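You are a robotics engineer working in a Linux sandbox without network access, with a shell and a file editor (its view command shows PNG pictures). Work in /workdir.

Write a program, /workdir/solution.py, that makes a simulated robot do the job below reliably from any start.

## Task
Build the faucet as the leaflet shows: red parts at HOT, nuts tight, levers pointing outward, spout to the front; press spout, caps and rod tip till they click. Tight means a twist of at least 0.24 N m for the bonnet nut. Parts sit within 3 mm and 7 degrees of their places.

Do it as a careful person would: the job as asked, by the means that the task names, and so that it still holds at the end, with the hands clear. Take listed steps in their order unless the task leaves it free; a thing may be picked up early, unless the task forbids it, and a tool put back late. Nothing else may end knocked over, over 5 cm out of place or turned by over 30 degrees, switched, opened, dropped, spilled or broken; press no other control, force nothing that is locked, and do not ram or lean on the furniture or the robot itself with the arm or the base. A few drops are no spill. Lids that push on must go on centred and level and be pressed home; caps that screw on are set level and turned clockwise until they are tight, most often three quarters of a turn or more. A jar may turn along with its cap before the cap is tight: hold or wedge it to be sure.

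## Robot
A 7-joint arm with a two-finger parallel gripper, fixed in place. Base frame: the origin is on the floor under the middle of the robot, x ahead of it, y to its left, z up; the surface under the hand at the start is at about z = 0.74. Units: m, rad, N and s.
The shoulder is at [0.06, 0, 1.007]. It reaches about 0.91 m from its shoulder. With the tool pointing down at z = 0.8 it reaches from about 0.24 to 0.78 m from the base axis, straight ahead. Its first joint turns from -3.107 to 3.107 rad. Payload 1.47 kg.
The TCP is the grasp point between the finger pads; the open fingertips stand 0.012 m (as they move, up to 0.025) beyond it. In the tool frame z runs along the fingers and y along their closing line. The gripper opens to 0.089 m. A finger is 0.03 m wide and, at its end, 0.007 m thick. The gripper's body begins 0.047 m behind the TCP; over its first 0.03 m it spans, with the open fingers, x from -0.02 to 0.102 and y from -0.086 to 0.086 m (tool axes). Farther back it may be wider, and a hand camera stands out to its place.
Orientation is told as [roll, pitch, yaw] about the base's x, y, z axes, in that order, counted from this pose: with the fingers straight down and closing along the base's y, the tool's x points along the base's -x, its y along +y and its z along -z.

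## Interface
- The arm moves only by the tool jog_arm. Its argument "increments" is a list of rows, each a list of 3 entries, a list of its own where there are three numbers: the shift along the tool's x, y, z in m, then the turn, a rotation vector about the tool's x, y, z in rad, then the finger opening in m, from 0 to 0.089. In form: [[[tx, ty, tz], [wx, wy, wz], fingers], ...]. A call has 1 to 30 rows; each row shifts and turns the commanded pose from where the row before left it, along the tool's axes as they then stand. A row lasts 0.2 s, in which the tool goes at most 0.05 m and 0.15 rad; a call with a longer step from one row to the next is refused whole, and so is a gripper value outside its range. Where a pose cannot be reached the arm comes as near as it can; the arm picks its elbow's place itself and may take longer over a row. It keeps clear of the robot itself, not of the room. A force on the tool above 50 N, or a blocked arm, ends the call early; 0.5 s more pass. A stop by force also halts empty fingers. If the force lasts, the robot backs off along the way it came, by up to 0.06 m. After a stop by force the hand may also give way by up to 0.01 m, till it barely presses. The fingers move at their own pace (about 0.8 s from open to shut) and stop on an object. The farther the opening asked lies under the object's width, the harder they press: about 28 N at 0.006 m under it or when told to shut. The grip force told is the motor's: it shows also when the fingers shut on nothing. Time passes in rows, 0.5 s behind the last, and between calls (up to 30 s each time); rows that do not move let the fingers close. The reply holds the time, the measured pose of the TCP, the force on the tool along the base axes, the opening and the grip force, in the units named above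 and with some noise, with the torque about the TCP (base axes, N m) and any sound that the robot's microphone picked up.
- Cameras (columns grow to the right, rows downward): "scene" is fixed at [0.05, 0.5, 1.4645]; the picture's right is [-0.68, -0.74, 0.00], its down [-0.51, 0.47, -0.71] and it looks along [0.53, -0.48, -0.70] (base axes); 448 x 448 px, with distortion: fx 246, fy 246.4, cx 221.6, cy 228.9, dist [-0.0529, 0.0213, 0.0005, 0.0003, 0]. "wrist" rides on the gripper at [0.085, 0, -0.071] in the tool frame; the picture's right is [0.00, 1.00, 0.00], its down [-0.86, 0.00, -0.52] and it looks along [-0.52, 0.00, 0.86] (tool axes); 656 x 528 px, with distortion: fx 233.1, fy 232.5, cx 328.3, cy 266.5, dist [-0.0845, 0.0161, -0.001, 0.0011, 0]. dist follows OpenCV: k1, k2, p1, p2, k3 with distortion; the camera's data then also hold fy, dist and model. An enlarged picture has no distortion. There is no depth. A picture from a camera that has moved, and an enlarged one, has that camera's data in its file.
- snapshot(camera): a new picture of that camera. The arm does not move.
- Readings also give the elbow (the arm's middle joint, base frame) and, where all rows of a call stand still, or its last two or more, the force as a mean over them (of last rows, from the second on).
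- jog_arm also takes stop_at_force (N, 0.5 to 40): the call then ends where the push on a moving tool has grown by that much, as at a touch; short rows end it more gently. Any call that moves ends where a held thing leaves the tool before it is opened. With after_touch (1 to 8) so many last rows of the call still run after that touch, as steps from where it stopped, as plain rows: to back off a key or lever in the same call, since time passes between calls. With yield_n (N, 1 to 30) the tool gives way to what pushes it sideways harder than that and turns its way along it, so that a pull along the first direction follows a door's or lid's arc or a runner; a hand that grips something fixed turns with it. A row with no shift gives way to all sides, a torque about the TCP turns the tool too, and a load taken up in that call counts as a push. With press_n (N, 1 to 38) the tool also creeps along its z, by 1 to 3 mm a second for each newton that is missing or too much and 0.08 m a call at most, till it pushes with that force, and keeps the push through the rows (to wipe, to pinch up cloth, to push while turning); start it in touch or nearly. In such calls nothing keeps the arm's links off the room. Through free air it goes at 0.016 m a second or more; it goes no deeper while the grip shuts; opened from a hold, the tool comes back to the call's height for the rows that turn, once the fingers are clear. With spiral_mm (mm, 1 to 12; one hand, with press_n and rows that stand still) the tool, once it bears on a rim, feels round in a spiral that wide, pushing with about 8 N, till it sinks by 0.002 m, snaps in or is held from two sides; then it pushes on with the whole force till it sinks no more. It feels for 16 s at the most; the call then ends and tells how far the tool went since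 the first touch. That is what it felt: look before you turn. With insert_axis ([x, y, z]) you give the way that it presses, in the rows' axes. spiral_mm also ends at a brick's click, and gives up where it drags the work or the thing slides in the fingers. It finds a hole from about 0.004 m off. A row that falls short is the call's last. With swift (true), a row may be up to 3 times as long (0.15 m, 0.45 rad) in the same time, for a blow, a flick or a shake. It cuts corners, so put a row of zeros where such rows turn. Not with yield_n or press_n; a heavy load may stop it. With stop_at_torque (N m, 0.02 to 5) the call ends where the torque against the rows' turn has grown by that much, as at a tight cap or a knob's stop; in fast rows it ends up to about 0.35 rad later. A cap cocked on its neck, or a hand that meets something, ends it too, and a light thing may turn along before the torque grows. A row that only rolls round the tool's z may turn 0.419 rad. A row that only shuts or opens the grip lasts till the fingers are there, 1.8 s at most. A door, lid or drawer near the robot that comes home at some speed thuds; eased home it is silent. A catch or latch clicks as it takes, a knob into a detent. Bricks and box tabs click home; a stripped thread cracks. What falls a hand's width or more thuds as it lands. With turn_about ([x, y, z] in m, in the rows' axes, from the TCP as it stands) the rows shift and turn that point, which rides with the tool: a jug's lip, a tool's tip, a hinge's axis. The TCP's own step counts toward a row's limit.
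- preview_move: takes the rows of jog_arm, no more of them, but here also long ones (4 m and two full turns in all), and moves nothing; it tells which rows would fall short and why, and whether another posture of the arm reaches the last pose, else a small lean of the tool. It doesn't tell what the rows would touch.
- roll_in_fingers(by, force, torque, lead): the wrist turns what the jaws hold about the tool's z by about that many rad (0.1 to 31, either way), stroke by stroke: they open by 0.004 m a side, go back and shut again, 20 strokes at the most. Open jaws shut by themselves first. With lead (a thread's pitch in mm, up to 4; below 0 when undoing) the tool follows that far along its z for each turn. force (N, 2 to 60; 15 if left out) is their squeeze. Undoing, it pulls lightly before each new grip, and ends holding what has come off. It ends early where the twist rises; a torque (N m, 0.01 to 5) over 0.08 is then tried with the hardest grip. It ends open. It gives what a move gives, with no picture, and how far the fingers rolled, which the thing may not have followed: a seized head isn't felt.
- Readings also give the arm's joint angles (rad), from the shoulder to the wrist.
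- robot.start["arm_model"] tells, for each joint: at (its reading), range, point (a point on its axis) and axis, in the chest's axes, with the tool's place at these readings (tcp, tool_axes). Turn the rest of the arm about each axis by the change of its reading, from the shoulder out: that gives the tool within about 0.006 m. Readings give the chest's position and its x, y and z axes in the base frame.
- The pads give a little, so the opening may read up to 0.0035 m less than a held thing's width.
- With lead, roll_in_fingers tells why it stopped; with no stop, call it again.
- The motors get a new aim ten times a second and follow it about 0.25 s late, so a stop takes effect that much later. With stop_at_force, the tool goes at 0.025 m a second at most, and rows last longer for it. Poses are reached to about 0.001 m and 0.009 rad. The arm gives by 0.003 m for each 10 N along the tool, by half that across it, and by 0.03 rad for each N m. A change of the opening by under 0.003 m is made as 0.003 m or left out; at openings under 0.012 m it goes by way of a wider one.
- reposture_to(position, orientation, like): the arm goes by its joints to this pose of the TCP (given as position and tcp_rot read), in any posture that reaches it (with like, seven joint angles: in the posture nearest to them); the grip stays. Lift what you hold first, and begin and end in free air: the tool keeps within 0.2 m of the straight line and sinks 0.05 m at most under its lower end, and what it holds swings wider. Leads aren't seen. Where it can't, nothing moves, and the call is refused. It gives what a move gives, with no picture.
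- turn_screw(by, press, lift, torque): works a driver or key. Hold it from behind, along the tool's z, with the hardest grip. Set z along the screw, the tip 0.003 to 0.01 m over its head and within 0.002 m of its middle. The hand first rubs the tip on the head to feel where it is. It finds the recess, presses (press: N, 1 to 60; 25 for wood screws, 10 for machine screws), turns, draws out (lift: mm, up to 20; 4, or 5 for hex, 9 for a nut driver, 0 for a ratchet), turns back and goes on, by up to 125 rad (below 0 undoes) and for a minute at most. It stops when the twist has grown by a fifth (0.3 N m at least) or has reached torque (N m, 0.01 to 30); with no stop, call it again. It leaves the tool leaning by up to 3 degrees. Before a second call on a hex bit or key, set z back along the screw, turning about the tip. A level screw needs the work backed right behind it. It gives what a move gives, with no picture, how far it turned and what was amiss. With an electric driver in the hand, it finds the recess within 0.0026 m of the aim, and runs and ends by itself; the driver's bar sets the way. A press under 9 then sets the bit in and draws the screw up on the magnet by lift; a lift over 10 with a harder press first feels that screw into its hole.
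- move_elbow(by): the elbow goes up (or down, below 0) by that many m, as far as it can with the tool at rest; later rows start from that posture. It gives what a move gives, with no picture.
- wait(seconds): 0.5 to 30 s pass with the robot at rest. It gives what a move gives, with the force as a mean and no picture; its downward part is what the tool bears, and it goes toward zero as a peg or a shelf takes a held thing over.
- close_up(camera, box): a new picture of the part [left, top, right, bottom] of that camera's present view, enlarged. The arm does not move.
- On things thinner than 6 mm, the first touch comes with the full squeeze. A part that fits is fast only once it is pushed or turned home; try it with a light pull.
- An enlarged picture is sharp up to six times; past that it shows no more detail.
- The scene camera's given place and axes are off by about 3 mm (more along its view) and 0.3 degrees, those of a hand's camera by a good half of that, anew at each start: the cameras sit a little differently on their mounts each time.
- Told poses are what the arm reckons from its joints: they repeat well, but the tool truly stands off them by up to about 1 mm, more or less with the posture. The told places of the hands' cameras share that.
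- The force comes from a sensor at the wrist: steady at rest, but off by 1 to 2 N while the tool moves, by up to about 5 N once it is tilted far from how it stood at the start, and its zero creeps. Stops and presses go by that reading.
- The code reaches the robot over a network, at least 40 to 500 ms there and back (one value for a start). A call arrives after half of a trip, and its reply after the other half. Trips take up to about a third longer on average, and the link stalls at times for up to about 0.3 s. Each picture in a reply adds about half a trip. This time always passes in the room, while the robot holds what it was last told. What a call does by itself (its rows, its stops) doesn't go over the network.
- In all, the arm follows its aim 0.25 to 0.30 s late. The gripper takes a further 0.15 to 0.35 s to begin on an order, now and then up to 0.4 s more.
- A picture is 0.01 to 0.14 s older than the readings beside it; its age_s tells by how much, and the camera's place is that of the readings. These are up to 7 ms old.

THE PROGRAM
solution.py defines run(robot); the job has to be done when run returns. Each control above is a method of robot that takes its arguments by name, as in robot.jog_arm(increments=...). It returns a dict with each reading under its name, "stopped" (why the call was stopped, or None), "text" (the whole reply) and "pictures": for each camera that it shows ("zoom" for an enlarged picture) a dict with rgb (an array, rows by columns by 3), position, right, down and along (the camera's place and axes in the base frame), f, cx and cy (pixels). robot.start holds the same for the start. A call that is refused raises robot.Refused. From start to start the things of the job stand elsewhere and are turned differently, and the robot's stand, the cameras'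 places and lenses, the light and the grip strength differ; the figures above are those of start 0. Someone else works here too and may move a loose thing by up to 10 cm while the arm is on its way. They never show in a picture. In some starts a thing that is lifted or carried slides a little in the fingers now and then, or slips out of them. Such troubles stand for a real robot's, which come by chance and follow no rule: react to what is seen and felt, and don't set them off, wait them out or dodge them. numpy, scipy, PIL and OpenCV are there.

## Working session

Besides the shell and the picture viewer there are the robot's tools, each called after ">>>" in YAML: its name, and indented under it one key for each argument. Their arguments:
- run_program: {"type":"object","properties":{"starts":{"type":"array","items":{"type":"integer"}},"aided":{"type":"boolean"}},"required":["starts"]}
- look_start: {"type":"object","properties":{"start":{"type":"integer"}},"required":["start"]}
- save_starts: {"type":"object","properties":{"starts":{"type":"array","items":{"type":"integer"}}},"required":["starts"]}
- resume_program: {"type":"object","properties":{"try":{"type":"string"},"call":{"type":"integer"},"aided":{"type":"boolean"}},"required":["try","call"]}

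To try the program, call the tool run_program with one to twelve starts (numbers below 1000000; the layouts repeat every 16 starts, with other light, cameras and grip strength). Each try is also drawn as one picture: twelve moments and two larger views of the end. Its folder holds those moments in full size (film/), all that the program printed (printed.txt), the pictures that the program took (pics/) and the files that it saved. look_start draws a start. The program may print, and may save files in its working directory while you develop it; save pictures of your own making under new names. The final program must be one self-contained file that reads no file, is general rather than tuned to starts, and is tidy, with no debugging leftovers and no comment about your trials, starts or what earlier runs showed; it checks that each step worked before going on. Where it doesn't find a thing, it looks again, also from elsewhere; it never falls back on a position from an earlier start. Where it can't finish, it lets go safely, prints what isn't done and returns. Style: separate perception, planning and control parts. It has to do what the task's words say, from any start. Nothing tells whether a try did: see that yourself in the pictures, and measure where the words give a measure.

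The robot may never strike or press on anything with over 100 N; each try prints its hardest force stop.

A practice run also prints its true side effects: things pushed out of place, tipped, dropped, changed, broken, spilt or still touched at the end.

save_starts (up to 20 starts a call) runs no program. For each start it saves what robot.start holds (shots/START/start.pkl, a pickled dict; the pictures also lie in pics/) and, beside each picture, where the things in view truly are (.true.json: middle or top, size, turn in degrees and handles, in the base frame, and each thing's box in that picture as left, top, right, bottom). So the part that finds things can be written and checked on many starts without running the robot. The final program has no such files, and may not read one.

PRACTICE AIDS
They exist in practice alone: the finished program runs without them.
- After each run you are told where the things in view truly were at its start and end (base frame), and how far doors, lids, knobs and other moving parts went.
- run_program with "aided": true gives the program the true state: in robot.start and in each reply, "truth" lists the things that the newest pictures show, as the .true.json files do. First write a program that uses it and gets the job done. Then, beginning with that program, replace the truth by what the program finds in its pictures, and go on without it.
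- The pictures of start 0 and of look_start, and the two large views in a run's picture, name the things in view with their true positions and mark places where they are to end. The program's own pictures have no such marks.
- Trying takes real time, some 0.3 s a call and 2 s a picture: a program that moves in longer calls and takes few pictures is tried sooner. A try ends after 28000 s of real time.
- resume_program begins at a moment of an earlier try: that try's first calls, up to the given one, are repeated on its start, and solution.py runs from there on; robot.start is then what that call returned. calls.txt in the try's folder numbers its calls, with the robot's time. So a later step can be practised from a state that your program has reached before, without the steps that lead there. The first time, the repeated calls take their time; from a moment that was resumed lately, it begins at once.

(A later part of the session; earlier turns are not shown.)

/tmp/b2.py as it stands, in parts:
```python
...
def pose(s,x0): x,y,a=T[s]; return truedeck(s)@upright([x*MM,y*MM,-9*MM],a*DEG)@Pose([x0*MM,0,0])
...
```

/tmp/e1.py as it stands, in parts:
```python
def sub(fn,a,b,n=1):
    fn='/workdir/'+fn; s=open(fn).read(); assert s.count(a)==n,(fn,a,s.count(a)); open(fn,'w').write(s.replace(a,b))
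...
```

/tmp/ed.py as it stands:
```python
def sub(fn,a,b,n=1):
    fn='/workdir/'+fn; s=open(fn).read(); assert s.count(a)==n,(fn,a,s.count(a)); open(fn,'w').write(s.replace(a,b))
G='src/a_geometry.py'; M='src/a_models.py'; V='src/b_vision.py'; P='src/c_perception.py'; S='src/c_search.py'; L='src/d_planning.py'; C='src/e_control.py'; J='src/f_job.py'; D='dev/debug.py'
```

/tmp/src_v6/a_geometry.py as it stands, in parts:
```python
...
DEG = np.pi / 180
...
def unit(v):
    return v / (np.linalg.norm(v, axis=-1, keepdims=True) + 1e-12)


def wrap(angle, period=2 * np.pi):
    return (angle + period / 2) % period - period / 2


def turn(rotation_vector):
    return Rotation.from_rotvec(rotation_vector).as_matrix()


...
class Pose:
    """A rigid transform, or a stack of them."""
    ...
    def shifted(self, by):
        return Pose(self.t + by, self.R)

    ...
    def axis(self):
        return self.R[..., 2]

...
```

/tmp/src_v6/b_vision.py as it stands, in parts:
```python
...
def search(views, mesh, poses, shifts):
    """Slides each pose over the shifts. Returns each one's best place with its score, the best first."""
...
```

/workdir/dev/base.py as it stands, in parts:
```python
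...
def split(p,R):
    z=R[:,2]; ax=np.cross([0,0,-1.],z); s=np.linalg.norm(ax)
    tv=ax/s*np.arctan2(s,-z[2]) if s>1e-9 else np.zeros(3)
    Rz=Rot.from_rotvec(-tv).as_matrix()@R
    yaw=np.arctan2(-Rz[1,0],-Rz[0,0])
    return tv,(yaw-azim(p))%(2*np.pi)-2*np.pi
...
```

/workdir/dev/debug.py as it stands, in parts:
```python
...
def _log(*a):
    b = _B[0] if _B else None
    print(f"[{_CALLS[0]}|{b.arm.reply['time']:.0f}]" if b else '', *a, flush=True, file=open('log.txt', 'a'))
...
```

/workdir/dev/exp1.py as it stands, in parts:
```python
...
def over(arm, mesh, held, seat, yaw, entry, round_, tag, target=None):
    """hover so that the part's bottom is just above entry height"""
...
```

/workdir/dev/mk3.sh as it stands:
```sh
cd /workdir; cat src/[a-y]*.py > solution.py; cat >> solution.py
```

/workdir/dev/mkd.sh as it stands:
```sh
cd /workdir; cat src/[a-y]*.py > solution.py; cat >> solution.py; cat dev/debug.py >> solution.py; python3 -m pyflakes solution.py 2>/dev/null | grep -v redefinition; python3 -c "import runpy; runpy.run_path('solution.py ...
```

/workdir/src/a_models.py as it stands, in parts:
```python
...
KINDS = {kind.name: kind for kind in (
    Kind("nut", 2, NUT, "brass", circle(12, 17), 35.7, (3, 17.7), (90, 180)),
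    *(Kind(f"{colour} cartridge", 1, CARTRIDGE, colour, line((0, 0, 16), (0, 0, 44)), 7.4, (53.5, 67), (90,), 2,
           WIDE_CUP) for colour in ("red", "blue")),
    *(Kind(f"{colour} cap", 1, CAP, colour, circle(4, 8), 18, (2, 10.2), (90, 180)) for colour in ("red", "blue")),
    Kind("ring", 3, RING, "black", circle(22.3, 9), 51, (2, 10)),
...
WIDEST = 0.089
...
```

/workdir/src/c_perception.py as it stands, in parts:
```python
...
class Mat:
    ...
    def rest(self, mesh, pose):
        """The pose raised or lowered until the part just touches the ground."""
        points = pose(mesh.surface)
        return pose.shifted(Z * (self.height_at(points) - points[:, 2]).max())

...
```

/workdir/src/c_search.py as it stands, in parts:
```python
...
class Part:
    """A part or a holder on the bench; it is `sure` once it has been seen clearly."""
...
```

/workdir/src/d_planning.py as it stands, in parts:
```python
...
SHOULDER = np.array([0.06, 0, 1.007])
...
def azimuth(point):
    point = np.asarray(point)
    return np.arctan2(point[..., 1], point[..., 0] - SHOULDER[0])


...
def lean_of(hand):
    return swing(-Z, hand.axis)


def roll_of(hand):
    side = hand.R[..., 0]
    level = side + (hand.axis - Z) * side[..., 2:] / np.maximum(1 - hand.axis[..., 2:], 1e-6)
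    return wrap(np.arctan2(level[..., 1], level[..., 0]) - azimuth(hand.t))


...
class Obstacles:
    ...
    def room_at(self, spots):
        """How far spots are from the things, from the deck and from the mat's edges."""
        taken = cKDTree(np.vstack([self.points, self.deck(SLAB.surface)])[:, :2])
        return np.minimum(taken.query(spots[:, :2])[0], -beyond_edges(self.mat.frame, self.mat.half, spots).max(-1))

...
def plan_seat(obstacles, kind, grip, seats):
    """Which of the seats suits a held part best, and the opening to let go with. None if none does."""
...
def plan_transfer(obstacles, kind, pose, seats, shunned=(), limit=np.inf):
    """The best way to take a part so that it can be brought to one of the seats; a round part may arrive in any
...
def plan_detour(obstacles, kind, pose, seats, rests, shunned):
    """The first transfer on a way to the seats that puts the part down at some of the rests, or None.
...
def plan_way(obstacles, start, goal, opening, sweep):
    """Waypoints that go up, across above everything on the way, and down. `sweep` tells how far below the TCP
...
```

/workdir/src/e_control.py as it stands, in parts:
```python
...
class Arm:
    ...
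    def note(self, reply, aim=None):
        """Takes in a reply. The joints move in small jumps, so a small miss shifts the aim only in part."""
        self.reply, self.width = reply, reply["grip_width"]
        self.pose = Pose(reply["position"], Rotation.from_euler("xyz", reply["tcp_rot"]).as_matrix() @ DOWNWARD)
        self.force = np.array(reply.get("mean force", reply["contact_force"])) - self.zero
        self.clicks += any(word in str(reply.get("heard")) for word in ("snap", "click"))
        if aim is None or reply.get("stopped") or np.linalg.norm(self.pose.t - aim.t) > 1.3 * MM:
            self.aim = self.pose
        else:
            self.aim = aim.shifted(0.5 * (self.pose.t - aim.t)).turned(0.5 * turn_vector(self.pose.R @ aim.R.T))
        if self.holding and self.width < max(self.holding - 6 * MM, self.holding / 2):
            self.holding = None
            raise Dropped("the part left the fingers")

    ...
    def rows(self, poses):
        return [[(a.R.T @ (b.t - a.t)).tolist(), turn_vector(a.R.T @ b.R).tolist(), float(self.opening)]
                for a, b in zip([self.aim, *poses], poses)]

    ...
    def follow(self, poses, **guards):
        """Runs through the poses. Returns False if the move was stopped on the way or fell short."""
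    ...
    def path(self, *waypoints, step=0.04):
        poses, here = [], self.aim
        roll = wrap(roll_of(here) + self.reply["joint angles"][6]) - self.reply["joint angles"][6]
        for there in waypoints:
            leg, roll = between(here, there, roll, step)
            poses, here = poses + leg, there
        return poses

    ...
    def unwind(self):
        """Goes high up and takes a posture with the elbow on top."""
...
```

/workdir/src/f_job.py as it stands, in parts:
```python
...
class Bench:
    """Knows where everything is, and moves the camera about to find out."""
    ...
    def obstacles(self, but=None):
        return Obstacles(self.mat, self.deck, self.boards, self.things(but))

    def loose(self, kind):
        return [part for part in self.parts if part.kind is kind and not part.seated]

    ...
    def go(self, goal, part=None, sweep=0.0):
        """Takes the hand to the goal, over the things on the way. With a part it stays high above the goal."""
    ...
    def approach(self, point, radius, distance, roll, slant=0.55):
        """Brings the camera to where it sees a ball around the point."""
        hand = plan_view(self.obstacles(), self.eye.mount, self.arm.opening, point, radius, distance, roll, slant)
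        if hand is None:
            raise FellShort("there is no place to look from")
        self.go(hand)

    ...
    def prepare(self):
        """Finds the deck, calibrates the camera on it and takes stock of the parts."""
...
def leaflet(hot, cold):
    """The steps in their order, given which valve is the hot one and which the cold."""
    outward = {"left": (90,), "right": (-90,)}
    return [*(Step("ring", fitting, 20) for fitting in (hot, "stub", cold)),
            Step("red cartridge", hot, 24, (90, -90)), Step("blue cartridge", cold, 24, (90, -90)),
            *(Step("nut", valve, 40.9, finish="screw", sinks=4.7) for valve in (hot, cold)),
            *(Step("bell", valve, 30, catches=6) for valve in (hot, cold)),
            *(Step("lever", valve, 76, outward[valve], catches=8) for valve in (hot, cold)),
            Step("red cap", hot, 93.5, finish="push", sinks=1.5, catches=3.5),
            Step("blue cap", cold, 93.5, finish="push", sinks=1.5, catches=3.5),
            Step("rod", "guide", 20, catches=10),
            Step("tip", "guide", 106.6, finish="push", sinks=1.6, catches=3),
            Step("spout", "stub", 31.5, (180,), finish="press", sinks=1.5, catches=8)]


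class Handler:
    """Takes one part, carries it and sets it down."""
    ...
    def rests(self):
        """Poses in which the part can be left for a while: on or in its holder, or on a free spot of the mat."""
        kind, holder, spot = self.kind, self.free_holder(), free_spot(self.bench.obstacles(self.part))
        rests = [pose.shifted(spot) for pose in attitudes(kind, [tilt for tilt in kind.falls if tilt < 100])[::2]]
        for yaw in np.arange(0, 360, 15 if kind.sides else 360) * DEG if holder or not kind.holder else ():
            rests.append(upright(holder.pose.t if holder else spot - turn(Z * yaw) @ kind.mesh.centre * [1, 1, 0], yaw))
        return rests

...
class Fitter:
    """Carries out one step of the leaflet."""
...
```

```bash
cd /workdir; python3 - <<'EOF'
import re,glob,collections
S=collections.defaultdict(list)
for f in glob.glob('runs/0[23]*/log.txt'):
    for l in open(f):
        m=re.search(r'locate ([a-z ]+) s=([\d.]+).* tilt ([\d.]+) yaw \S+ err \[([^\]]*)\] tilt (\d+)',l)
        if m and float(m[3])>57 and max(abs(float(x)) for x in m[4].split())<5: S[m[1],round(int(m[5])/30)*30].append(float(m[2]))
for k,v in sorted(S.items()): print(k,len(v),sorted(v)[:8])
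EOF
for k in rod lever nut bell "red cap" tip; do timeout 90 python3 /tmp/mc.py "$k" 24 | sed 's/\[[^]]*\] //' > "/tmp/mc_$k.txt" & [ $(jobs -r | wc -l) -ge 2 ] && wait -n; done; wait; cat /tmp/mc_rod.txt /tmp/mc_lever.txt /tmp/mc_nut.txt /tmp/mc_bell.txt "/tmp/mc_red cap.txt" /tmp/mc_tip.txt | sed 's/\[[^]]*\] //; s/^\([a-z ]*[0-9]*\) -\?[0-9]* /\1 /; s/ [0-9]*s$//' | sort | uniq -c
```

```text
('blue cartridge', 120) 12 [0.45, 0.45, 0.46, 0.47, 0.47, 0.47, 0.47, 0.48]
('red cap', 90) 4 [0.58, 0.63, 0.65, 0.78]
('red cartridge', 90) 12 [0.44, 0.46, 0.47, 0.47, 0.49, 0.51, 0.53, 0.56]
('rod', 90) 1 [0.62]
('spout', 90) 182 [0.47, 0.57, 0.57, 0.57, 0.57, 0.58, 0.58, 0.59]
('spout', 120) 9 [0.58, 0.65, 0.71, 0.72, 0.72, 0.73, 0.73, 0.74]
('tip', 90) 2 [0.59, 0.66]
('tip', 180) 2 [0.53, 0.73]
      2 bell 122 rest89(21>11) SEAT(66>24)
      1 bell 122 rest89(2>34) SEAT(66>24)
      2 bell 122 rest89(9>22) SEAT(66>24)
      1 bell 180 rest89(56>34) SEAT(66>24)
      1 bell 90 SEAT(34>56)
      2 bell 90 SEAT(66>24)
      7 lever 90 shove shove shove shove shove shove shove LOOP
      9 nut 180 rest89(56>34) SEAT(66>24)
      1 nut 180 rest89(67>22) SEAT(66>24)
      1 nut 90 SEAT(22>67)
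      4 nut 90 SEAT(34>56)
      1 nut 90 SEAT(45>45)
      7 nut 90 SEAT(66>24)
      1 nut 90 rest89(10>0) SEAT(66>24)
     15 red cap 180 rest89(56>34) SEAT(57>33)
      2 red cap 180 rest89(56>34) SEAT(58>33)
      1 red cap 90 SEAT(22>67)
      2 red cap 90 SEAT(46>45)
      3 red cap 90 SEAT(57>33)
      1 red cap 90 rest89(11>11) SEAT(57>33)
      8 rod 90 SEAT(22>67)
      3 rod 90 SEAT(22>68)
      1 rod 90 SEAT(25>67)
      2 rod 90 rest89(0>0) SEAT(22>67)
      1 rod 90 rest89(0>0) SEAT(22>68)
      1 rod 90 rest89(22>22) SEAT(22>67)
      2 tip 180 rest89(56>34) SEAT(45>45)
     13 tip 180 rest89(56>34) SEAT(57>33)
      2 tip 90 SEAT(22>67)
      3 tip 90 SEAT(57>33)
      1 tip 90 rest89(11>11) SEAT(57>33)
```

```bash
cd /workdir; cat /tmp/ed.py - > /tmp/e1.py <<'EOF'
sub(J,'''        if score < (0.36 if kind.colour == "dark" and pose.tilt < 1 else 0.43):''','''        if score < (0.48 if pose.tilt > 1 else 0.36 if kind.colour == "dark" else 0.43):''')
EOF
python3 /tmp/e1.py
cat > dev/lean_test.py <<'EOF'


def run(robot):
    import os, re
    bench = Bench(robot); bench.prepare(); arm = bench.arm; mat, deck = bench.mat, bench.deck
    rng = np.random.default_rng(int(abs(robot.start['position'][0]) * 1e5)); steps = leaflet(*bench.valves); shown = 0
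    for n in range(45):
        K = KINDS[rng.choice(['tip', 'red cap', 'blue cap', 'nut', 'bell', 'red cartridge', 'rod', 'spout'])]
        step = rng.choice([s for s in steps if s.kind == K.name]); tilt = rng.choice(K.falls)
        while True:
            p = Pose(R=turn(Z * rng.uniform(0, 6.3)) @ turn(X * tilt * DEG)); c = np.array([rng.uniform(-.21, .08), rng.uniform(-.36, .36), 0])
            p = mat.rest(K.mesh, p.shifted(deck(c) - p(K.mesh.centre)))
            if bench.obstacles().room_at(p(K.mesh.surface)).min() > .012: break
        part = bench.loose(K)[0]; H = Handler(bench, part); o = bench.obstacles()
        seats = Fitter(bench, step).seats
        t = plan_transfer(o, K, p, seats) or plan_detour(o, K, p, seats, [r for r in H.rests() if r.tilt > .1 or not K.holder], ())
        if not t: continue
        seat, _ = plan_seat(o, K, t.grip, t.seats); a, b = p @ t.grip, seat @ t.grip
        J = lambda: np.round(arm.reply['joint angles'], 1)
        rel = lambda h: (round(np.linalg.norm(lean_of(h)) / DEG), round(wrap(np.arctan2(*h.axis[1::-1]) - azimuth(h.t)) / DEG), round(float(roll_of(h)), 1), round(np.linalg.norm((h.t - SHOULDER)[:2]), 2))
        msg = f'CASE {K.name} {tilt} {rel(a)} > {rel(b)}'
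        try:
            arm.opening = WIDEST; bench.approach(p(K.mesh.centre), K.mesh.radius, .2, rng.choice([-.9, .9]))
            arm.opening = t.opening; bench.go(a.shifted(-a.axis * .035 + Z * .01)); msg += f' {J()}'
            goal = b.shifted(Z * .06 - .035 * unit(b.R[:, 0] * [1, 1, 0]))
            way = plan_way(o, arm.aim, goal, arm.opening, .04)
            poses = arm.path(*way, step=.025); poses = poses[len(poses) % -(-len(poses) // 29):][::-1][::-(-len(poses) // 29)][::-1] if len(poses) > 30 else poses
            r = robot.preview_move(increments=arm.rows(poses)); msg += ' PV ' + r['text'][:150].replace('\n', ' ')
            if shown < 3: _log({k: v for k, v in r.items()}); shown += 1
            bench.go(goal, Part(K, p), .04); msg += f' {J()}'
            msg += f' lower {arm.follow(arm.path(goal, step=.02))} {J()}'
        except Trouble as e:
            msg += f' FAIL {e} {J()}'
            with suppress(Trouble): arm.unwind()
        _log(msg)
EOF
sh dev/mkd.sh < dev/lean_test.py
```

```text
(no output)
```

>>> run_program:
  starts: [3,14]

```text
start 3: the program ran to its end; ended at 933 s after 267 calls; force stops 0; side effects: none; picture: runs/036_start3/film.png
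truly, at the start (base frame, m): red cartridge middle [0.696, 0.287, 0.785], turned -45.0 degrees; chrome bell cover middle [0.824, 0.084, 0.762], turned -146.0 degrees; faucet lever middle [0.583, 0.117, 0.757], turned -45.0 degrees; blue cartridge middle [0.413, 0.569, 0.785], turned -45.0 degrees; chrome bell cover middle [0.243, 0.336, 0.769], turned 143.0 degrees; faucet lever middle [0.244, 0.456, 0.757], turned 135.0 degrees; black base ring middle [0.136, 0.467, 0.754], turned -39.0 degrees; black base ring middle [0.327, 0.39, 0.754], turned -78.0 degrees; black base ring middle [0.609, 0.19, 0.754], turned 165.0 degrees; drain lift rod middle [0.268, 0.58, 0.794], turned -45.0 degrees; bonnet nut middle [0.749, 0.245, 0.758], turned -77.0 degrees; red index cap middle [0.717, 0.334, 0.755], turned -148.0 degrees; bonnet nut middle [0.36, 0.622, 0.758], turned -45.0 degrees; blue index cap middle [0.29, 0.656, 0.755], turned -1.0 degrees; faucet spout middle [0.673, 0.066, 0.803], turned -45.0 degrees; brass rod tip middle [0.46, 0.319, 0.757], turned 135.0 degrees
truly, at the end (base frame, m): red cartridge middle [0.696, 0.287, 0.785], turned -45.0 degrees; chrome bell cover middle [0.824, 0.084, 0.762], turned -146.0 degrees; faucet lever middle [0.583, 0.117, 0.757], turned -45.0 degrees; blue cartridge middle [0.413, 0.569, 0.785], turned -45.0 degrees; chrome bell cover middle [0.243, 0.336, 0.769], turned 143.0 degrees; faucet lever middle [0.244, 0.456, 0.757], turned 135.0 degrees; black base ring middle [0.136, 0.467, 0.754], turned -39.0 degrees; black base ring middle [0.327, 0.39, 0.754], turned -78.0 degrees; black base ring middle [0.609, 0.19, 0.754], turned 165.0 degrees; drain lift rod middle [0.268, 0.58, 0.794], turned -45.0 degrees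; bonnet nut middle [0.749, 0.245, 0.758], turned -77.0 degrees; red index cap middle [0.717, 0.334, 0.755], turned -148.0 degrees; bonnet nut middle [0.36, 0.622, 0.758], turned -45.0 degrees; blue index cap middle [0.29, 0.656, 0.755], turned -1.0 degrees; brass rod tip middle [0.46, 0.319, 0.757], turned 135.0 degrees; faucet parts board middle [0.477, 0.35, 0.756], turned -45.0 degrees

start 14: the program ran to its end; ended at 794 s after 254 calls; force stops 0; side effects: none; picture: runs/036_start14/film.png
truly, at the start (base frame, m): red cartridge middle [0.545, -0.29, 0.785], turned -90.0 degrees; chrome bell cover middle [0.49, -0.421, 0.771], turned 100.0 degrees; faucet lever middle [0.345, -0.33, 0.757], turned -90.0 degrees; blue cartridge middle [0.545, 0.11, 0.785], turned -90.0 degrees; chrome bell cover middle [0.281, 0.224, 0.771], turned -69.0 degrees; faucet lever middle [0.357, 0.149, 0.757], turned -6.0 degrees; black base ring middle [0.456, 0.284, 0.754], turned 105.0 degrees; black base ring middle [0.314, 0.006, 0.754], turned -29.0 degrees; black base ring middle [0.416, -0.295, 0.754], turned -152.0 degrees; drain lift rod middle [0.45, 0.22, 0.794], turned -90.0 degrees; bonnet nut middle [0.545, -0.365, 0.758], turned -90.0 degrees; bonnet nut middle [0.545, 0.185, 0.758], turned -90.0 degrees; blue index cap middle [0.376, 0.299, 0.755], turned 162.0 degrees; faucet spout middle [0.373, -0.43, 0.803], turned -90.0 degrees; brass rod tip middle [0.385, -0.166, 0.757], turned -5.0 degrees
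truly, at the end (base frame, m): red cartridge middle [0.545, -0.29, 0.785], turned -90.0 degrees; chrome bell cover middle [0.49, -0.421, 0.771], turned 100.0 degrees; faucet lever middle [0.345, -0.33, 0.757], turned -90.0 degrees; blue cartridge middle [0.545, 0.11, 0.785], turned -90.0 degrees; chrome bell cover middle [0.281, 0.224, 0.771], turned -69.0 degrees; faucet lever middle [0.357, 0.149, 0.757], turned -6.0 degrees; black base ring middle [0.314, 0.006, 0.754], turned -29.0 degrees; black base ring middle [0.416, -0.295, 0.754], turned -152.0 degrees; bonnet nut middle [0.545, -0.365, 0.758], turned -90.0 degrees; red index cap middle [0.406, -0.233, 0.755], turned 172.0 degrees; bonnet nut middle [0.545, 0.185, 0.758], turned -90.0 degrees; faucet spout middle [0.373, -0.43, 0.803], turned -90.0 degrees; brass rod tip middle [0.385, -0.166, 0.757], turned -5.0 degrees; faucet deck middle [0.495, -0.09, 0.777], turned -90.0 degrees; faucet parts board middle [0.435, -0.09, 0.756], turned -90.0 degrees; faucet leaflet middle [0.727, -0.059, 0.873], turned -94.0 degrees
```

```bash
cd /workdir; grep -h "{" runs/036_start3/log.txt | head -2 | cut -c1-900; grep -hc CASE runs/036_start*/log.txt; grep -h "CASE\|TROUBLE\|unwound\|stopped" runs/036_start*/log.txt | grep -v "{" | sed 's/  */ /g' | awk '/FAIL|False|TROUBLE|stopped|unwound/{print; next} {n++} END{print n, "ok"}' | cut -c1-420; grep -h CASE runs/036_start3/log.txt | sed 's/  */ /g' | head -4 | cut -c1-400
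```

```text
[50|126] {'stopped': None, 'text': 'every row is in reach', 'every row is in reach': '', 'pictures': {}}
[55|142] {'stopped': None, 'text': 'every row is in reach', 'every row is in reach': '', 'pictures': {}}
37
38
[55|144] unwound [-0.24 -0.02 0.12 1.68 0. 1.48 -0. ]
[78|213] unwound [-0.3 -0.02 -0.13 1.68 -0. 1.48 0. ]
[127|370] unwound [-0.4 -0.03 -0.15 1.69 -0. 1.47 0. ]
[154|495] unwound [ 0.28 -0.02 -0.21 1.69 -0. 1.48 0.01]
[202|647] unwound [ 0.32 -0.02 -0.38 1.68 -0.01 1.48 0. ]
[221|701] unwound [-0.69 -0.03 0.43 1.69 0.02 1.48 -0.01]
[249|783] unwound [-0.21 -0.02 0.08 1.68 0. 1.48 -0. ]
[71|208] unwound [ 0.94 -0.02 0.17 1.69 0. 1.48 -0. ]
[111|343] CASE blue cap 180 (67, 33, 0.6, np.float64(0.42)) > (22, -177, 0.1, np.float64(0.52)) [-1.5 1.6 0.9 2.6 -2.1 0.1 -0.1] PV would fall short: row 18 (row 18: joint 5, 6, 7 at its end (1 is at the shoulder); short by 0.004 m and 0.035 rad; another posture of the arm reaches [ 0.5 1.1 -0.1 0.8 -3. -1.6 3. ] lower False [ 0.5 1.1 -0.1 0.7 -3. -1.7 3. ]
[112|349] TROUBLE the arm fell short (out of reach) at [0.487 0.212 0.859] in ['run', 'approach', 'go', 'travel', 'move']
[115|363] unwound [ 0.38 -0.02 0.08 1.69 0. 1.48 -0. ]
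[142|482] TROUBLE the arm fell short (out of reach) at [0.417 0.108 0.904] in ['run', 'run', 'go', 'travel', 'move']
[145|496] unwound [ 0.04 -0.02 0.25 1.69 0. 1.48 -0. ]
[159|544] TROUBLE the arm fell short (out of reach) at [0.438 0.261 0.862] in ['run', 'run', 'go', 'travel', 'move']
[162|560] unwound [ 0.8 -0.03 -0.19 1.69 -0.01 1.48 0. ]
[188|664] TROUBLE the arm fell short (out of reach) at [0.388 0.182 0.835] in ['run', 'run', 'go', 'travel', 'move']
[191|670] unwound [ 0.26 -0.02 0.24 1.69 0. 1.48 -0. ]
[216|767] unwound [-2.43 0.02 2.89 1.69 -0. 1.48 0. ]
[220|781] unwound [-1.94 0.03 3.08 1.69 -0. 1.47 0. ]
[227|800] unwound [ 0.38 -0.02 0.09 1.68 0. 1.48 -0. ]
74 ok
[52|131] CASE bell 90 (57, -74, -1.3, np.float64(0.5)) > (33, 105, -1.3, np.float64(0.62)) [ 1.6 0.5 -0.4 2.1 -1. 1. 2.4] PV every row is in reach [ 0.5 0.8 -0.2 1.2 0.7 1.5 1. ] lower True [ 0.5 0.8 -0.2 1.2 0.7 1.4 0.9]
[57|146] CASE bell 90 (58, -79, -1.2, np.float64(0.49)) > (33, 105, -1.3, np.float64(0.62)) [ 1.2 0.5 -0.3 2. -0.9 1.1 2.2] PV every row is in reach [0.4 0.8 0. 1.2 0.5 1.4 1. ] lower True [0.4 0.8 0. 1.3 0.5 1.4 1. ]
[62|165] CASE rod 90 (22, -53, 2.2, np.float64(0.53)) > (67, 4, 0.1, np.float64(0.62)) [ 0.8 0.3 0.4 2.2 -0.9 0.6 -1.5] PV every row is in reach [-0.5 0.5 1.2 2.3 -3. 0.5 2.6] lower True [-0.5 0.6 1.2 2.3 -3.1 0.5 2.5]
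[67|182] CASE red cartridge 90 (11, -62, -1.1, np.float64(0.52)) > (11, -25, -0.4, np.float64(0.52)) [-0.8 0.6 1.1 2. -0.9 0.9 1.8] PV every row is in reach [-1. 0.6 1.6 2.2 -0.9 1. 1.1] lower True [-0.8 0.6 1.3 2.2 -1. 0.8 1.2]
```

```bash
cd /workdir; grep -h -A2 "TROUBLE" runs/036_start*/log.txt | grep CASE | sed 's/  */ /g; s/np.float64//g' | cut -c1-420; echo; grep -h "would fall" runs/036_start*/log.txt | wc -l; grep -h -B1 -A1 "unwound \[-2.43\|unwound \[-1.94" runs/036_start*/log.txt | sed 's/  */ /g; s/np.float64//g' | cut -c1-300
```

```text
[120|393] CASE red cap 180 (56, -1, -0.0, (0.56)) > (34, 155, -0.4, (0.52)) [ 1.6 0.7 -0.5 2.5 -0.1 -1. 0.4] PV every row is in reach [-0.3 0.7 0.9 1.5 -0.2 1.7 0.6] lower True [-0.2 0.8 0.9 1.5 -0.3 1.6 0.7]
[149|519] CASE tip 180 (67, -4, -0.1, (0.47)) > (22, -131, 0.9, (0.48)) [ 2.2 -0.5 -2. 2.8 -3.1 1. 2.7] PV every row is in reach [ 1.1 0.3 -0.4 1.9 -0.2 1.3 -0.7] lower True [ 1.2 0.4 -0.4 2. -0.2 1.1 -0.7]
[164|572] CASE red cartridge 90 (0, 112, 0.4, (0.47)) > (0, 31, -1.0, (0.48)) [ 1.3 0.8 -0.9 1.6 -2.4 -1.1 2.2] PV would fall short: row 13, 14 (row 13: joint 6, 7 at its end (1 is at the shoulder); short by 0.006 m and 0.14 rad; another posture of the arm reaches [ 0.7 0.1 -0.2 2.2 0. 0.8 1.1] lower True [ 0.7 0.2 -0.2 2.2 0. 0.7 1.1]
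[193|682] CASE bell 180 (67, 2, 0.0, (0.45)) > (22, -177, 0.1, (0.51)) [ 0.3 0.8 0.2 2.8 -0.1 -1.7 -0.2] PV would fall short: row 3, 4, 5, 6, 7, 8, 9, 10, 11, 12, 13, 14, 15, 16 (row 3: the arm would meet the robot's body; short by 0.024 m and 0.0 rad; anoth [ 0.3 0.4 0.2 1.7 -0.1 1.4 0. ] lower True [ 0.3 0.5 0.2 1.8 -0.1 1.3 0. ]

3
[213|754] plan cost 6.13 grip-lean 124 lean 56 roll 0.55 at [-6.4 0. 20.2] open 32 (2.6s)
[216|767] unwound [-2.43 0.02 2.89 1.69 -0. 1.48 0. ]
[220|781] unwound [-1.94 0.03 3.08 1.69 -0. 1.47 0. ]
[224|792] CASE red cap 180 (56, 31, 0.5, (0.6)) > (34, 155, -0.4, (0.52)) [-1.6 -0.5 2.6 2.2 2.1 0.9 -2.4] PV every row is in reach [-2.1 -0.8 2.1 1.4 0.7 1.9 -0. ] lower True [-2.1 -0.9 2.2 1.5 0.7 1.8 -0.1]
```

```bash
cd /workdir; cat /tmp/ed.py - > /tmp/e1.py <<'EOF'
sub(L,'''    """A cost for how awkward it is for the arm to get to a pose from above; infinite where it cannot."""
    roll, lean = abs(roll_of(hand)), np.arccos(np.clip(-hand.axis[..., 2], -1, 1))
    cost = 0.1 * roll + np.maximum(roll - 1.8, 0) + 0.5 * lean + 1.5 * np.maximum(lean - 0.5, 0)
''','''    """A cost for how awkward it is for the arm to get to a pose from above; infinite where it cannot.
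    A hand that points outward comes in line with the forearm, where the wrist flips over."""
    roll, lean = abs(roll_of(hand)), np.arccos(np.clip(-hand.axis[..., 2], -1, 1))
    outward = (hand.axis * unit((hand.t - SHOULDER) * [1, 1, 0])).sum(-1)
    cost = 0.1 * roll + np.maximum(roll - 1.8, 0) + 0.5 * lean + 1.5 * np.maximum(lean - 0.5, 0)
    cost += 1.5 * np.maximum(outward - 0.55, 0)
''')
sub(C,'''        return abs(self.reply["joint angles"][2]) > 1.4''','''        joints = self.reply["joint angles"]
        return abs(joints[2]) > 1.4 or abs(joints[4]) > 1.8''')
EOF
python3 /tmp/e1.py; sh dev/mkd.sh < dev/lean_test.py
```

```text
(no output)
```

>>> run_program:
  starts: [3,14]

```text
start 3: the program ran to its end; ended at 782 s after 243 calls; force stops 0; side effects: none; picture: runs/037_start3/film.png
truly, at the start (base frame, m): red cartridge middle [0.696, 0.287, 0.785], turned -45.0 degrees; chrome bell cover middle [0.824, 0.084, 0.762], turned -146.0 degrees; faucet lever middle [0.583, 0.117, 0.757], turned -45.0 degrees; blue cartridge middle [0.413, 0.569, 0.785], turned -45.0 degrees; chrome bell cover middle [0.243, 0.336, 0.769], turned 143.0 degrees; faucet lever middle [0.244, 0.456, 0.757], turned 135.0 degrees; black base ring middle [0.136, 0.467, 0.754], turned -39.0 degrees; black base ring middle [0.327, 0.39, 0.754], turned -78.0 degrees; black base ring middle [0.609, 0.19, 0.754], turned 165.0 degrees; drain lift rod middle [0.268, 0.58, 0.794], turned -45.0 degrees; bonnet nut middle [0.749, 0.245, 0.758], turned -77.0 degrees; red index cap middle [0.717, 0.334, 0.755], turned -148.0 degrees; bonnet nut middle [0.36, 0.622, 0.758], turned -45.0 degrees; blue index cap middle [0.29, 0.656, 0.755], turned -1.0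 degrees; faucet spout middle [0.673, 0.066, 0.803], turned -45.0 degrees; brass rod tip middle [0.46, 0.319, 0.757], turned 135.0 degrees
truly, at the end (base frame, m): red cartridge middle [0.696, 0.287, 0.785], turned -45.0 degrees; chrome bell cover middle [0.824, 0.084, 0.762], turned -146.0 degrees; faucet lever middle [0.583, 0.117, 0.757], turned -45.0 degrees; blue cartridge middle [0.413, 0.569, 0.785], turned -45.0 degrees; chrome bell cover middle [0.243, 0.336, 0.769], turned 143.0 degrees; faucet lever middle [0.244, 0.456, 0.757], turned 135.0 degrees; black base ring middle [0.136, 0.467, 0.754], turned -39.0 degrees; black base ring middle [0.327, 0.39, 0.754], turned -78.0 degrees; black base ring middle [0.609, 0.19, 0.754], turned 165.0 degrees; drain lift rod middle [0.268, 0.58, 0.794], turned -45.0 degrees; bonnet nut middle [0.749, 0.245, 0.758], turned -77.0 degrees; red index cap middle [0.717, 0.334, 0.755], turned -148.0 degrees; bonnet nut middle [0.36, 0.622, 0.758], turned -45.0 degrees; blue index cap middle [0.29, 0.656, 0.755], turned -1.0 degrees; faucet spout middle [0.673, 0.066, 0.803], turned -45.0 degrees; brass rod tip middle [0.46, 0.319, 0.757], turned 135.0 degrees

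start 14: the program ran to its end; ended at 774 s after 244 calls; force stops 0; side effects: none; picture: runs/037_start14/film.png
truly, at the start (base frame, m): red cartridge middle [0.545, -0.29, 0.785], turned -90.0 degrees; chrome bell cover middle [0.49, -0.421, 0.771], turned 100.0 degrees; faucet lever middle [0.345, -0.33, 0.757], turned -90.0 degrees; blue cartridge middle [0.545, 0.11, 0.785], turned -90.0 degrees; chrome bell cover middle [0.281, 0.224, 0.771], turned -69.0 degrees; faucet lever middle [0.357, 0.149, 0.757], turned -6.0 degrees; black base ring middle [0.456, 0.284, 0.754], turned 105.0 degrees; black base ring middle [0.314, 0.006, 0.754], turned -29.0 degrees; black base ring middle [0.416, -0.295, 0.754], turned -152.0 degrees; drain lift rod middle [0.45, 0.22, 0.794], turned -90.0 degrees; bonnet nut middle [0.545, -0.365, 0.758], turned -90.0 degrees; bonnet nut middle [0.545, 0.185, 0.758], turned -90.0 degrees; blue index cap middle [0.376, 0.299, 0.755], turned 162.0 degrees; faucet spout middle [0.373, -0.43, 0.803], turned -90.0 degrees; brass rod tip middle [0.385, -0.166, 0.757], turned -5.0 degrees
truly, at the end (base frame, m): chrome bell cover middle [0.49, -0.421, 0.771], turned 100.0 degrees; faucet lever middle [0.345, -0.33, 0.757], turned -90.0 degrees; blue cartridge middle [0.545, 0.11, 0.785], turned -90.0 degrees; chrome bell cover middle [0.281, 0.224, 0.771], turned -69.0 degrees; faucet lever middle [0.357, 0.149, 0.757], turned -6.0 degrees; black base ring middle [0.456, 0.284, 0.754], turned 105.0 degrees; black base ring middle [0.314, 0.006, 0.754], turned -29.0 degrees; black base ring middle [0.416, -0.295, 0.754], turned -152.0 degrees; drain lift rod middle [0.45, 0.22, 0.794], turned -90.0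 degrees; bonnet nut middle [0.545, -0.365, 0.758], turned -90.0 degrees; red index cap middle [0.406, -0.233, 0.755], turned 172.0 degrees; bonnet nut middle [0.545, 0.185, 0.758], turned -90.0 degrees; blue index cap middle [0.376, 0.299, 0.755], turned 162.0 degrees; faucet spout middle [0.373, -0.43, 0.803], turned -90.0 degrees; brass rod tip middle [0.385, -0.166, 0.757], turned -5.0 degrees; faucet deck middle [0.495, -0.09, 0.777], turned -90.0 degrees
```

```bash
cd /workdir; grep -hc CASE runs/037_start*/log.txt; grep -h "CASE\|TROUBLE\|stopped" runs/037_start*/log.txt | grep -v "{" | sed 's/  */ /g; s/np.float64//g' | awk '/FAIL|False|TROUBLE|stopped|would fall/{print; next} {n++} END{print n, "ok"}' | cut -c1-380; grep -c unwound runs/037_start*/log.txt
```

```text
35
38
73 ok
runs/037_start14/log.txt:6
runs/037_start3/log.txt:1
```

```bash
cd /workdir; sh dev/mk3.sh </dev/null; awk 'length>120' solution.py | wc -l; python3 -c "import runpy; runpy.run_path('solution.py')"; wc -l solution.py
```

```text
0
2027 solution.py
```

>>> run_program:
  starts: [53,54,55,57,60,63]

```text
start 53: the program ran to its end; ended at 1141 s after 565 calls; force stops 0; side effects: none; picture: runs/038_start53/film.png
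truly, at the start (base frame, m): red cartridge middle [0.661, 0.322, 0.785], turned -45.0 degrees; chrome bell cover middle [0.718, 0.183, 0.771], turned 82.0 degrees; faucet lever middle [0.548, 0.152, 0.757], turned -45.0 degrees; blue cartridge middle [0.378, 0.605, 0.785], turned -45.0 degrees; chrome bell cover middle [0.277, 0.757, 0.771], turned 90.0 degrees; faucet lever middle [0.208, 0.492, 0.757], turned 135.0 degrees; black base ring middle [0.165, 0.641, 0.754], turned -144.0 degrees; black base ring middle [0.297, 0.417, 0.754], turned -31.0 degrees; black base ring middle [0.464, 0.263, 0.754], turned 100.0 degrees; drain lift rod middle [0.233, 0.615, 0.794], turned -45.0 degrees; bonnet nut middle [0.714, 0.269, 0.758], turned -45.0 degrees; red index cap middle [0.665, 0.372, 0.755], turned 147.0 degrees; bonnet nut middle [0.322, 0.672, 0.758], turned 132.0 degrees; blue index cap middle [0.212, 0.423, 0.755], turned -38.0 degrees; faucet spout middle [0.63, 0.11, 0.765], turned -37.0 degrees; brass rod tip middle [0.416, 0.317, 0.757], turned -124.0 degrees
truly, at the end (base frame, m): chrome bell cover middle [0.557, 0.356, 0.801], turned 101.0 degrees; faucet lever middle [0.575, 0.339, 0.833], turned -45.0 degrees; chrome bell cover middle [0.413, 0.5, 0.801], turned 70.0 degrees; faucet lever middle [0.395, 0.517, 0.833], turned 135.0 degrees; black base ring middle [0.557, 0.355, 0.774], turned 145.0 degrees; black base ring middle [0.412, 0.501, 0.774], turned -36.0 degrees; black base ring middle [0.484, 0.428, 0.774], turned 116.0 degrees; drain lift rod middle [0.511, 0.454, 0.814], turned -72.0 degrees; red index cap middle [0.413, 0.5, 0.848], turned -177.0 degrees; blue index cap middle [0.557, 0.357, 0.848], turned -81.0 degrees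; faucet spout middle [0.456, 0.399, 0.834], turned -44.0 degrees; brass rod tip middle [0.511, 0.454, 0.862], turned -116.0 degrees; faucet deck middle [0.484, 0.428, 0.777], turned -45.0 degrees; faucet parts board middle [0.442, 0.386, 0.756], turned -45.0 degrees; faucet leaflet middle [0.665, 0.625, 0.873], turned -35.0 degrees
The faucet is built.

start 54: the program ran to its end; ended at 1497 s after 707 calls; force stops 0; side effects: none; picture: runs/038_start54/film.png
truly, at the start (base frame, m): red cartridge middle [0.626, 0.287, 0.785], turned -45.0 degrees; chrome bell cover middle [0.752, 0.074, 0.762], turned 150.0 degrees; faucet lever middle [0.513, 0.117, 0.757], turned -45.0 degrees; blue cartridge middle [0.343, 0.569, 0.785], turned -45.0 degrees; chrome bell cover middle [0.193, 0.656, 0.771], turned -4.0 degrees; faucet lever middle [0.157, 0.444, 0.757], turned -154.0 degrees; black base ring middle [0.083, 0.469, 0.754], turned 36.0 degrees; black base ring middle [0.292, 0.394, 0.754], turned 152.0 degrees; black base ring middle [0.464, 0.199, 0.754], turned 59.0 degrees; drain lift rod middle [0.198, 0.58, 0.794], turned -45.0 degrees; bonnet nut middle [0.679, 0.234, 0.758], turned -45.0 degrees; red index cap middle [0.334, 0.246, 0.755], turned 116.0 degrees; bonnet nut middle [0.29, 0.622, 0.758], turned -45.0 degrees; blue index cap middle [0.058, 0.523, 0.755], turned 131.0 degrees; faucet spout middle [0.59, 0.088, 0.765], turned -65.0 degrees; brass rod tip middle [0.415, 0.292, 0.757], turned 75.0 degrees
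truly, at the end (base frame, m): chrome bell cover middle [0.521, 0.32, 0.801], turned -174.0 degrees; faucet lever middle [0.539, 0.302, 0.833], turned -44.0 degrees; chrome bell cover middle [0.376, 0.464, 0.801], turned 1.0 degrees; faucet lever middle [0.358, 0.482, 0.833], turned 135.0 degrees; black base ring middle [0.521, 0.32, 0.774], turned -40.0 degrees; black base ring middle [0.376, 0.463, 0.774], turned 150.0 degrees; black base ring middle [0.449, 0.392, 0.774], turned 74.0 degrees; drain lift rod middle [0.475, 0.418, 0.814], turned -81.0 degrees; red index cap middle [0.376, 0.464, 0.848], turned 128.0 degrees; blue index cap middle [0.521, 0.32, 0.848], turned 78.0 degrees; faucet spout middle [0.42, 0.364, 0.834], turned -45.0 degrees; brass rod tip middle [0.475, 0.418, 0.862], turned 78.0 degrees; faucet deck middle [0.449, 0.392, 0.777], turned -45.0 degrees; faucet parts board middle [0.406, 0.35, 0.756], turned -45.0 degrees; faucet leaflet middle [0.596, 0.607, 0.873], turned -41.0 degrees
ring (right): the part left the fingers
bell (left): the bell has moved
lever (left): the part left the fingers
The faucet is built.

start 55: the program ran to its end; ended at 1114 s after 564 calls; force stops 0; side effects: none; picture: runs/038_start55/film.png
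truly, at the start (base frame, m): red cartridge middle [0.661, 0.251, 0.785], turned -45.0 degrees; chrome bell cover middle [0.667, 0.15, 0.771], turned -87.0 degrees; faucet lever middle [0.548, 0.081, 0.757], turned -45.0 degrees; blue cartridge middle [0.378, 0.534, 0.785], turned -45.0 degrees; chrome bell cover middle [0.255, 0.698, 0.768], turned -62.0 degrees; faucet lever middle [0.23, 0.418, 0.757], turned 86.0 degrees; black base ring middle [0.256, 0.257, 0.752], turned -9.0 degrees; black base ring middle [0.339, 0.368, 0.754], turned 124.0 degrees; black base ring middle [0.484, 0.131, 0.754], turned 148.0 degrees; bonnet nut middle [0.714, 0.198, 0.758], turned -45.0 degrees; red index cap middle [0.521, 0.186, 0.755], turned -108.0 degrees; bonnet nut middle [0.325, 0.587, 0.758], turned -45.0 degrees; blue index cap middle [0.106, 0.543, 0.751], turned 149.0 degrees; faucet spout middle [0.639, 0.08, 0.765], turned -107.0 degrees; brass rod tip middle [0.456, 0.277, 0.757], turned 12.0 degrees; faucet parts board middle [0.442, 0.315, 0.756], turned -45.0 degrees
truly, at the end (base frame, m): chrome bell cover middle [0.413, 0.429, 0.801], turned -94.0 degrees; faucet lever middle [0.575, 0.267, 0.833], turned -45.0 degrees; chrome bell cover middle [0.557, 0.285, 0.801], turned -148.0 degrees; faucet lever middle [0.395, 0.447, 0.833], turned 135.0 degrees; black base ring middle [0.556, 0.285, 0.774], turned -30.0 degrees; black base ring middle [0.412, 0.429, 0.774], turned 127.0 degrees; black base ring middle [0.484, 0.357, 0.774], turned 174.0 degrees; drain lift rod middle [0.511, 0.384, 0.814], turned -76.0 degrees; red index cap middle [0.413, 0.429, 0.848], turned -63.0 degrees; blue index cap middle [0.557, 0.284, 0.848], turned 42.0 degrees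; faucet spout middle [0.456, 0.328, 0.834], turned -45.0 degrees; brass rod tip middle [0.511, 0.384, 0.862], turned -15.0 degrees; faucet deck middle [0.484, 0.357, 0.777], turned -45.0 degrees; faucet parts board middle [0.442, 0.315, 0.756], turned -45.0 degrees; faucet leaflet middle [0.61, 0.565, 0.873], turned -49.0 degrees
The faucet is built.

start 57: the program ran to its end; ended at 2090 s after 810 calls; force stops 0; side effects: none; picture: runs/038_start57/film.png
truly, at the start (base frame, m): red cartridge middle [0.626, 0.287, 0.785], turned -45.0 degrees; chrome bell cover middle [0.757, 0.136, 0.77], turned -148.0 degrees; faucet lever middle [0.513, 0.117, 0.757], turned -45.0 degrees; blue cartridge middle [0.343, 0.569, 0.785], turned -45.0 degrees; chrome bell cover middle [0.11, 0.603, 0.771], turned 153.0 degrees; faucet lever middle [0.173, 0.456, 0.757], turned 135.0 degrees; black base ring middle [0.008, 0.498, 0.75], turned 82.0 degrees; black base ring middle [0.231, 0.353, 0.754], turned 161.0 degrees; black base ring middle [0.616, 0.352, 0.754], turned -135.0 degrees; drain lift rod middle [0.198, 0.58, 0.794], turned -45.0 degrees; bonnet nut middle [0.679, 0.234, 0.758], turned -45.0 degrees; red index cap middle [0.466, 0.251, 0.755], turned -92.0 degrees; bonnet nut middle [0.29, 0.622, 0.758], turned -45.0 degrees; blue index cap middle [0.226, 0.679, 0.755], turned 34.0 degrees; faucet spout middle [0.627, 0.08, 0.765], turned 48.0 degrees; brass rod tip middle [0.306, 0.384, 0.757], turned -47.0 degrees
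truly, at the end (base frame, m): chrome bell cover middle [0.523, 0.321, 0.801], turned -96.0 degrees; faucet lever middle [0.54, 0.303, 0.833], turned -44.0 degrees; chrome bell cover middle [0.378, 0.465, 0.801], turned 118.0 degrees; faucet lever middle [0.36, 0.482, 0.833], turned 135.0 degrees; black base ring middle [0.523, 0.32, 0.774], turned 67.0 degrees; black base ring middle [0.377, 0.464, 0.774], turned 154.0 degrees; black base ring middle [0.45, 0.393, 0.774], turned -178.0 degrees; drain lift rod middle [0.477, 0.421, 0.814], turned -63.0 degrees; red index cap middle [0.377, 0.464, 0.848], turned -127.0 degrees; blue index cap middle [0.522, 0.321, 0.848], turned -10.0 degrees; faucet spout middle [0.421, 0.364, 0.834], turned -44.0 degrees; brass rod tip middle [0.479, 0.423, 0.862], turned -16.0 degrees; faucet deck middle [0.449, 0.393, 0.777], turned -45.0 degrees; faucet parts board middle [0.406, 0.35, 0.756], turned -45.0 degrees; faucet leaflet middle [0.681, 0.547, 0.873], turned -57.0 degrees
red cap (left): the red cap does not show where it should be in the fingers
spout (stub): the part left the fingers
spout (stub): the part left the fingers
spout (stub): the spout is held badly
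spout (stub): the part left the fingers
The faucet is built.

start 60: the program ran to its end; ended at 1244 s after 601 calls; force stops 0; side effects: none; picture: runs/038_start60/film.png
truly, at the start (base frame, m): red cartridge middle [0.626, 0.357, 0.785], turned -45.0 degrees; chrome bell cover middle [0.799, 0.211, 0.762], turned 99.0 degrees; faucet lever middle [0.528, 0.199, 0.757], turned 117.0 degrees; blue cartridge middle [0.343, 0.64, 0.785], turned -45.0 degrees; chrome bell cover middle [0.013, 0.601, 0.768], turned -123.0 degrees; faucet lever middle [0.173, 0.527, 0.757], turned 135.0 degrees; black base ring middle [0.114, 0.489, 0.754], turned -35.0 degrees; black base ring middle [0.419, 0.226, 0.754], turned 95.0 degrees; black base ring middle [0.562, 0.28, 0.754], turned -45.0 degrees; drain lift rod middle [0.198, 0.651, 0.794], turned -45.0 degrees; bonnet nut middle [0.684, 0.294, 0.758], turned 58.0 degrees; red index cap middle [0.469, 0.32, 0.755], turned -146.0 degrees; bonnet nut middle [0.29, 0.693, 0.758], turned -45.0 degrees; blue index cap middle [0.111, 0.665, 0.755], turned -48.0 degrees; faucet spout middle [0.608, 0.115, 0.765], turned 50.0 degrees; brass rod tip middle [0.317, 0.34, 0.757], turned 174.0 degrees
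truly, at the end (base frame, m): chrome bell cover middle [0.377, 0.536, 0.801], turned 137.0 degrees; faucet lever middle [0.539, 0.374, 0.833], turned -45.0 degrees; chrome bell cover middle [0.522, 0.392, 0.801], turned -177.0 degrees; faucet lever middle [0.359, 0.554, 0.833], turned 135.0 degrees; black base ring middle [0.377, 0.535, 0.774], turned -67.0 degrees; black base ring middle [0.521, 0.392, 0.774], turned 80.0 degrees; black base ring middle [0.449, 0.464, 0.774], turned -23.0 degrees; drain lift rod middle [0.475, 0.49, 0.814], turned -73.0 degrees; red index cap middle [0.377, 0.536, 0.848], turned 174.0 degrees; blue index cap middle [0.521, 0.392, 0.848], turned -91.0 degrees; faucet spout middle [0.42, 0.435, 0.834], turned -45.0 degrees; brass rod tip middle [0.475, 0.49, 0.862], turned 164.0 degrees; faucet deck middle [0.449, 0.463, 0.777], turned -45.0 degrees; faucet parts board middle [0.406, 0.421, 0.756], turned -45.0 degrees; faucet leaflet middle [0.638, 0.636, 0.873], turned -39.0 degrees
ring (right): the part left the fingers
The faucet is built.

start 63: the program ran to its end; ended at 1037 s after 529 calls; force stops 0; side effects: none; picture: runs/038_start63/film.png
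truly, at the start (base frame, m): red cartridge middle [0.732, 0.251, 0.785], turned -45.0 degrees; chrome bell cover middle [0.863, 0.065, 0.762], turned 37.0 degrees; faucet lever middle [0.619, 0.081, 0.757], turned -45.0 degrees; blue cartridge middle [0.449, 0.534, 0.785], turned -45.0 degrees; chrome bell cover middle [0.142, 0.425, 0.767], turned 65.0 degrees; faucet lever middle [0.279, 0.421, 0.757], turned 135.0 degrees; black base ring middle [0.368, 0.258, 0.754], turned -153.0 degrees; black base ring middle [0.344, 0.342, 0.754], turned 61.0 degrees; black base ring middle [0.667, 0.206, 0.754], turned 46.0 degrees; drain lift rod middle [0.304, 0.545, 0.794], turned -45.0 degrees; bonnet nut middle [0.785, 0.198, 0.758], turned -45.0 degrees; red index cap middle [0.555, 0.21, 0.755], turned 28.0 degrees; bonnet nut middle [0.393, 0.601, 0.758], turned 9.0 degrees; blue index cap middle [0.373, 0.539, 0.755], turned 69.0 degrees; faucet spout middle [0.709, 0.031, 0.803], turned -45.0 degrees; brass rod tip middle [0.47, 0.207, 0.757], turned 50.0 degrees
truly, at the end (base frame, m): chrome bell cover middle [0.483, 0.429, 0.801], turned 97.0 degrees; faucet lever middle [0.645, 0.268, 0.833], turned -45.0 degrees; chrome bell cover middle [0.628, 0.285, 0.801], turned 14.0 degrees; faucet lever middle [0.465, 0.447, 0.833], turned 135.0 degrees; black base ring middle [0.627, 0.286, 0.774], turned -171.0 degrees; black base ring middle [0.482, 0.43, 0.774], turned 59.0 degrees; black base ring middle [0.555, 0.357, 0.774], turned 116.0 degrees; drain lift rod middle [0.581, 0.383, 0.814], turned -80.0 degrees; red index cap middle [0.483, 0.429, 0.848], turned 76.0 degrees; blue index cap middle [0.627, 0.285, 0.848], turned 48.0 degrees; faucet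 spout middle [0.526, 0.328, 0.834], turned -45.0 degrees; brass rod tip middle [0.581, 0.383, 0.862], turned 55.0 degrees; faucet deck middle [0.555, 0.357, 0.777], turned -45.0 degrees; faucet parts board middle [0.513, 0.315, 0.756], turned -45.0 degrees; faucet leaflet middle [0.725, 0.535, 0.873], turned -48.0 degrees
The faucet is built.
```

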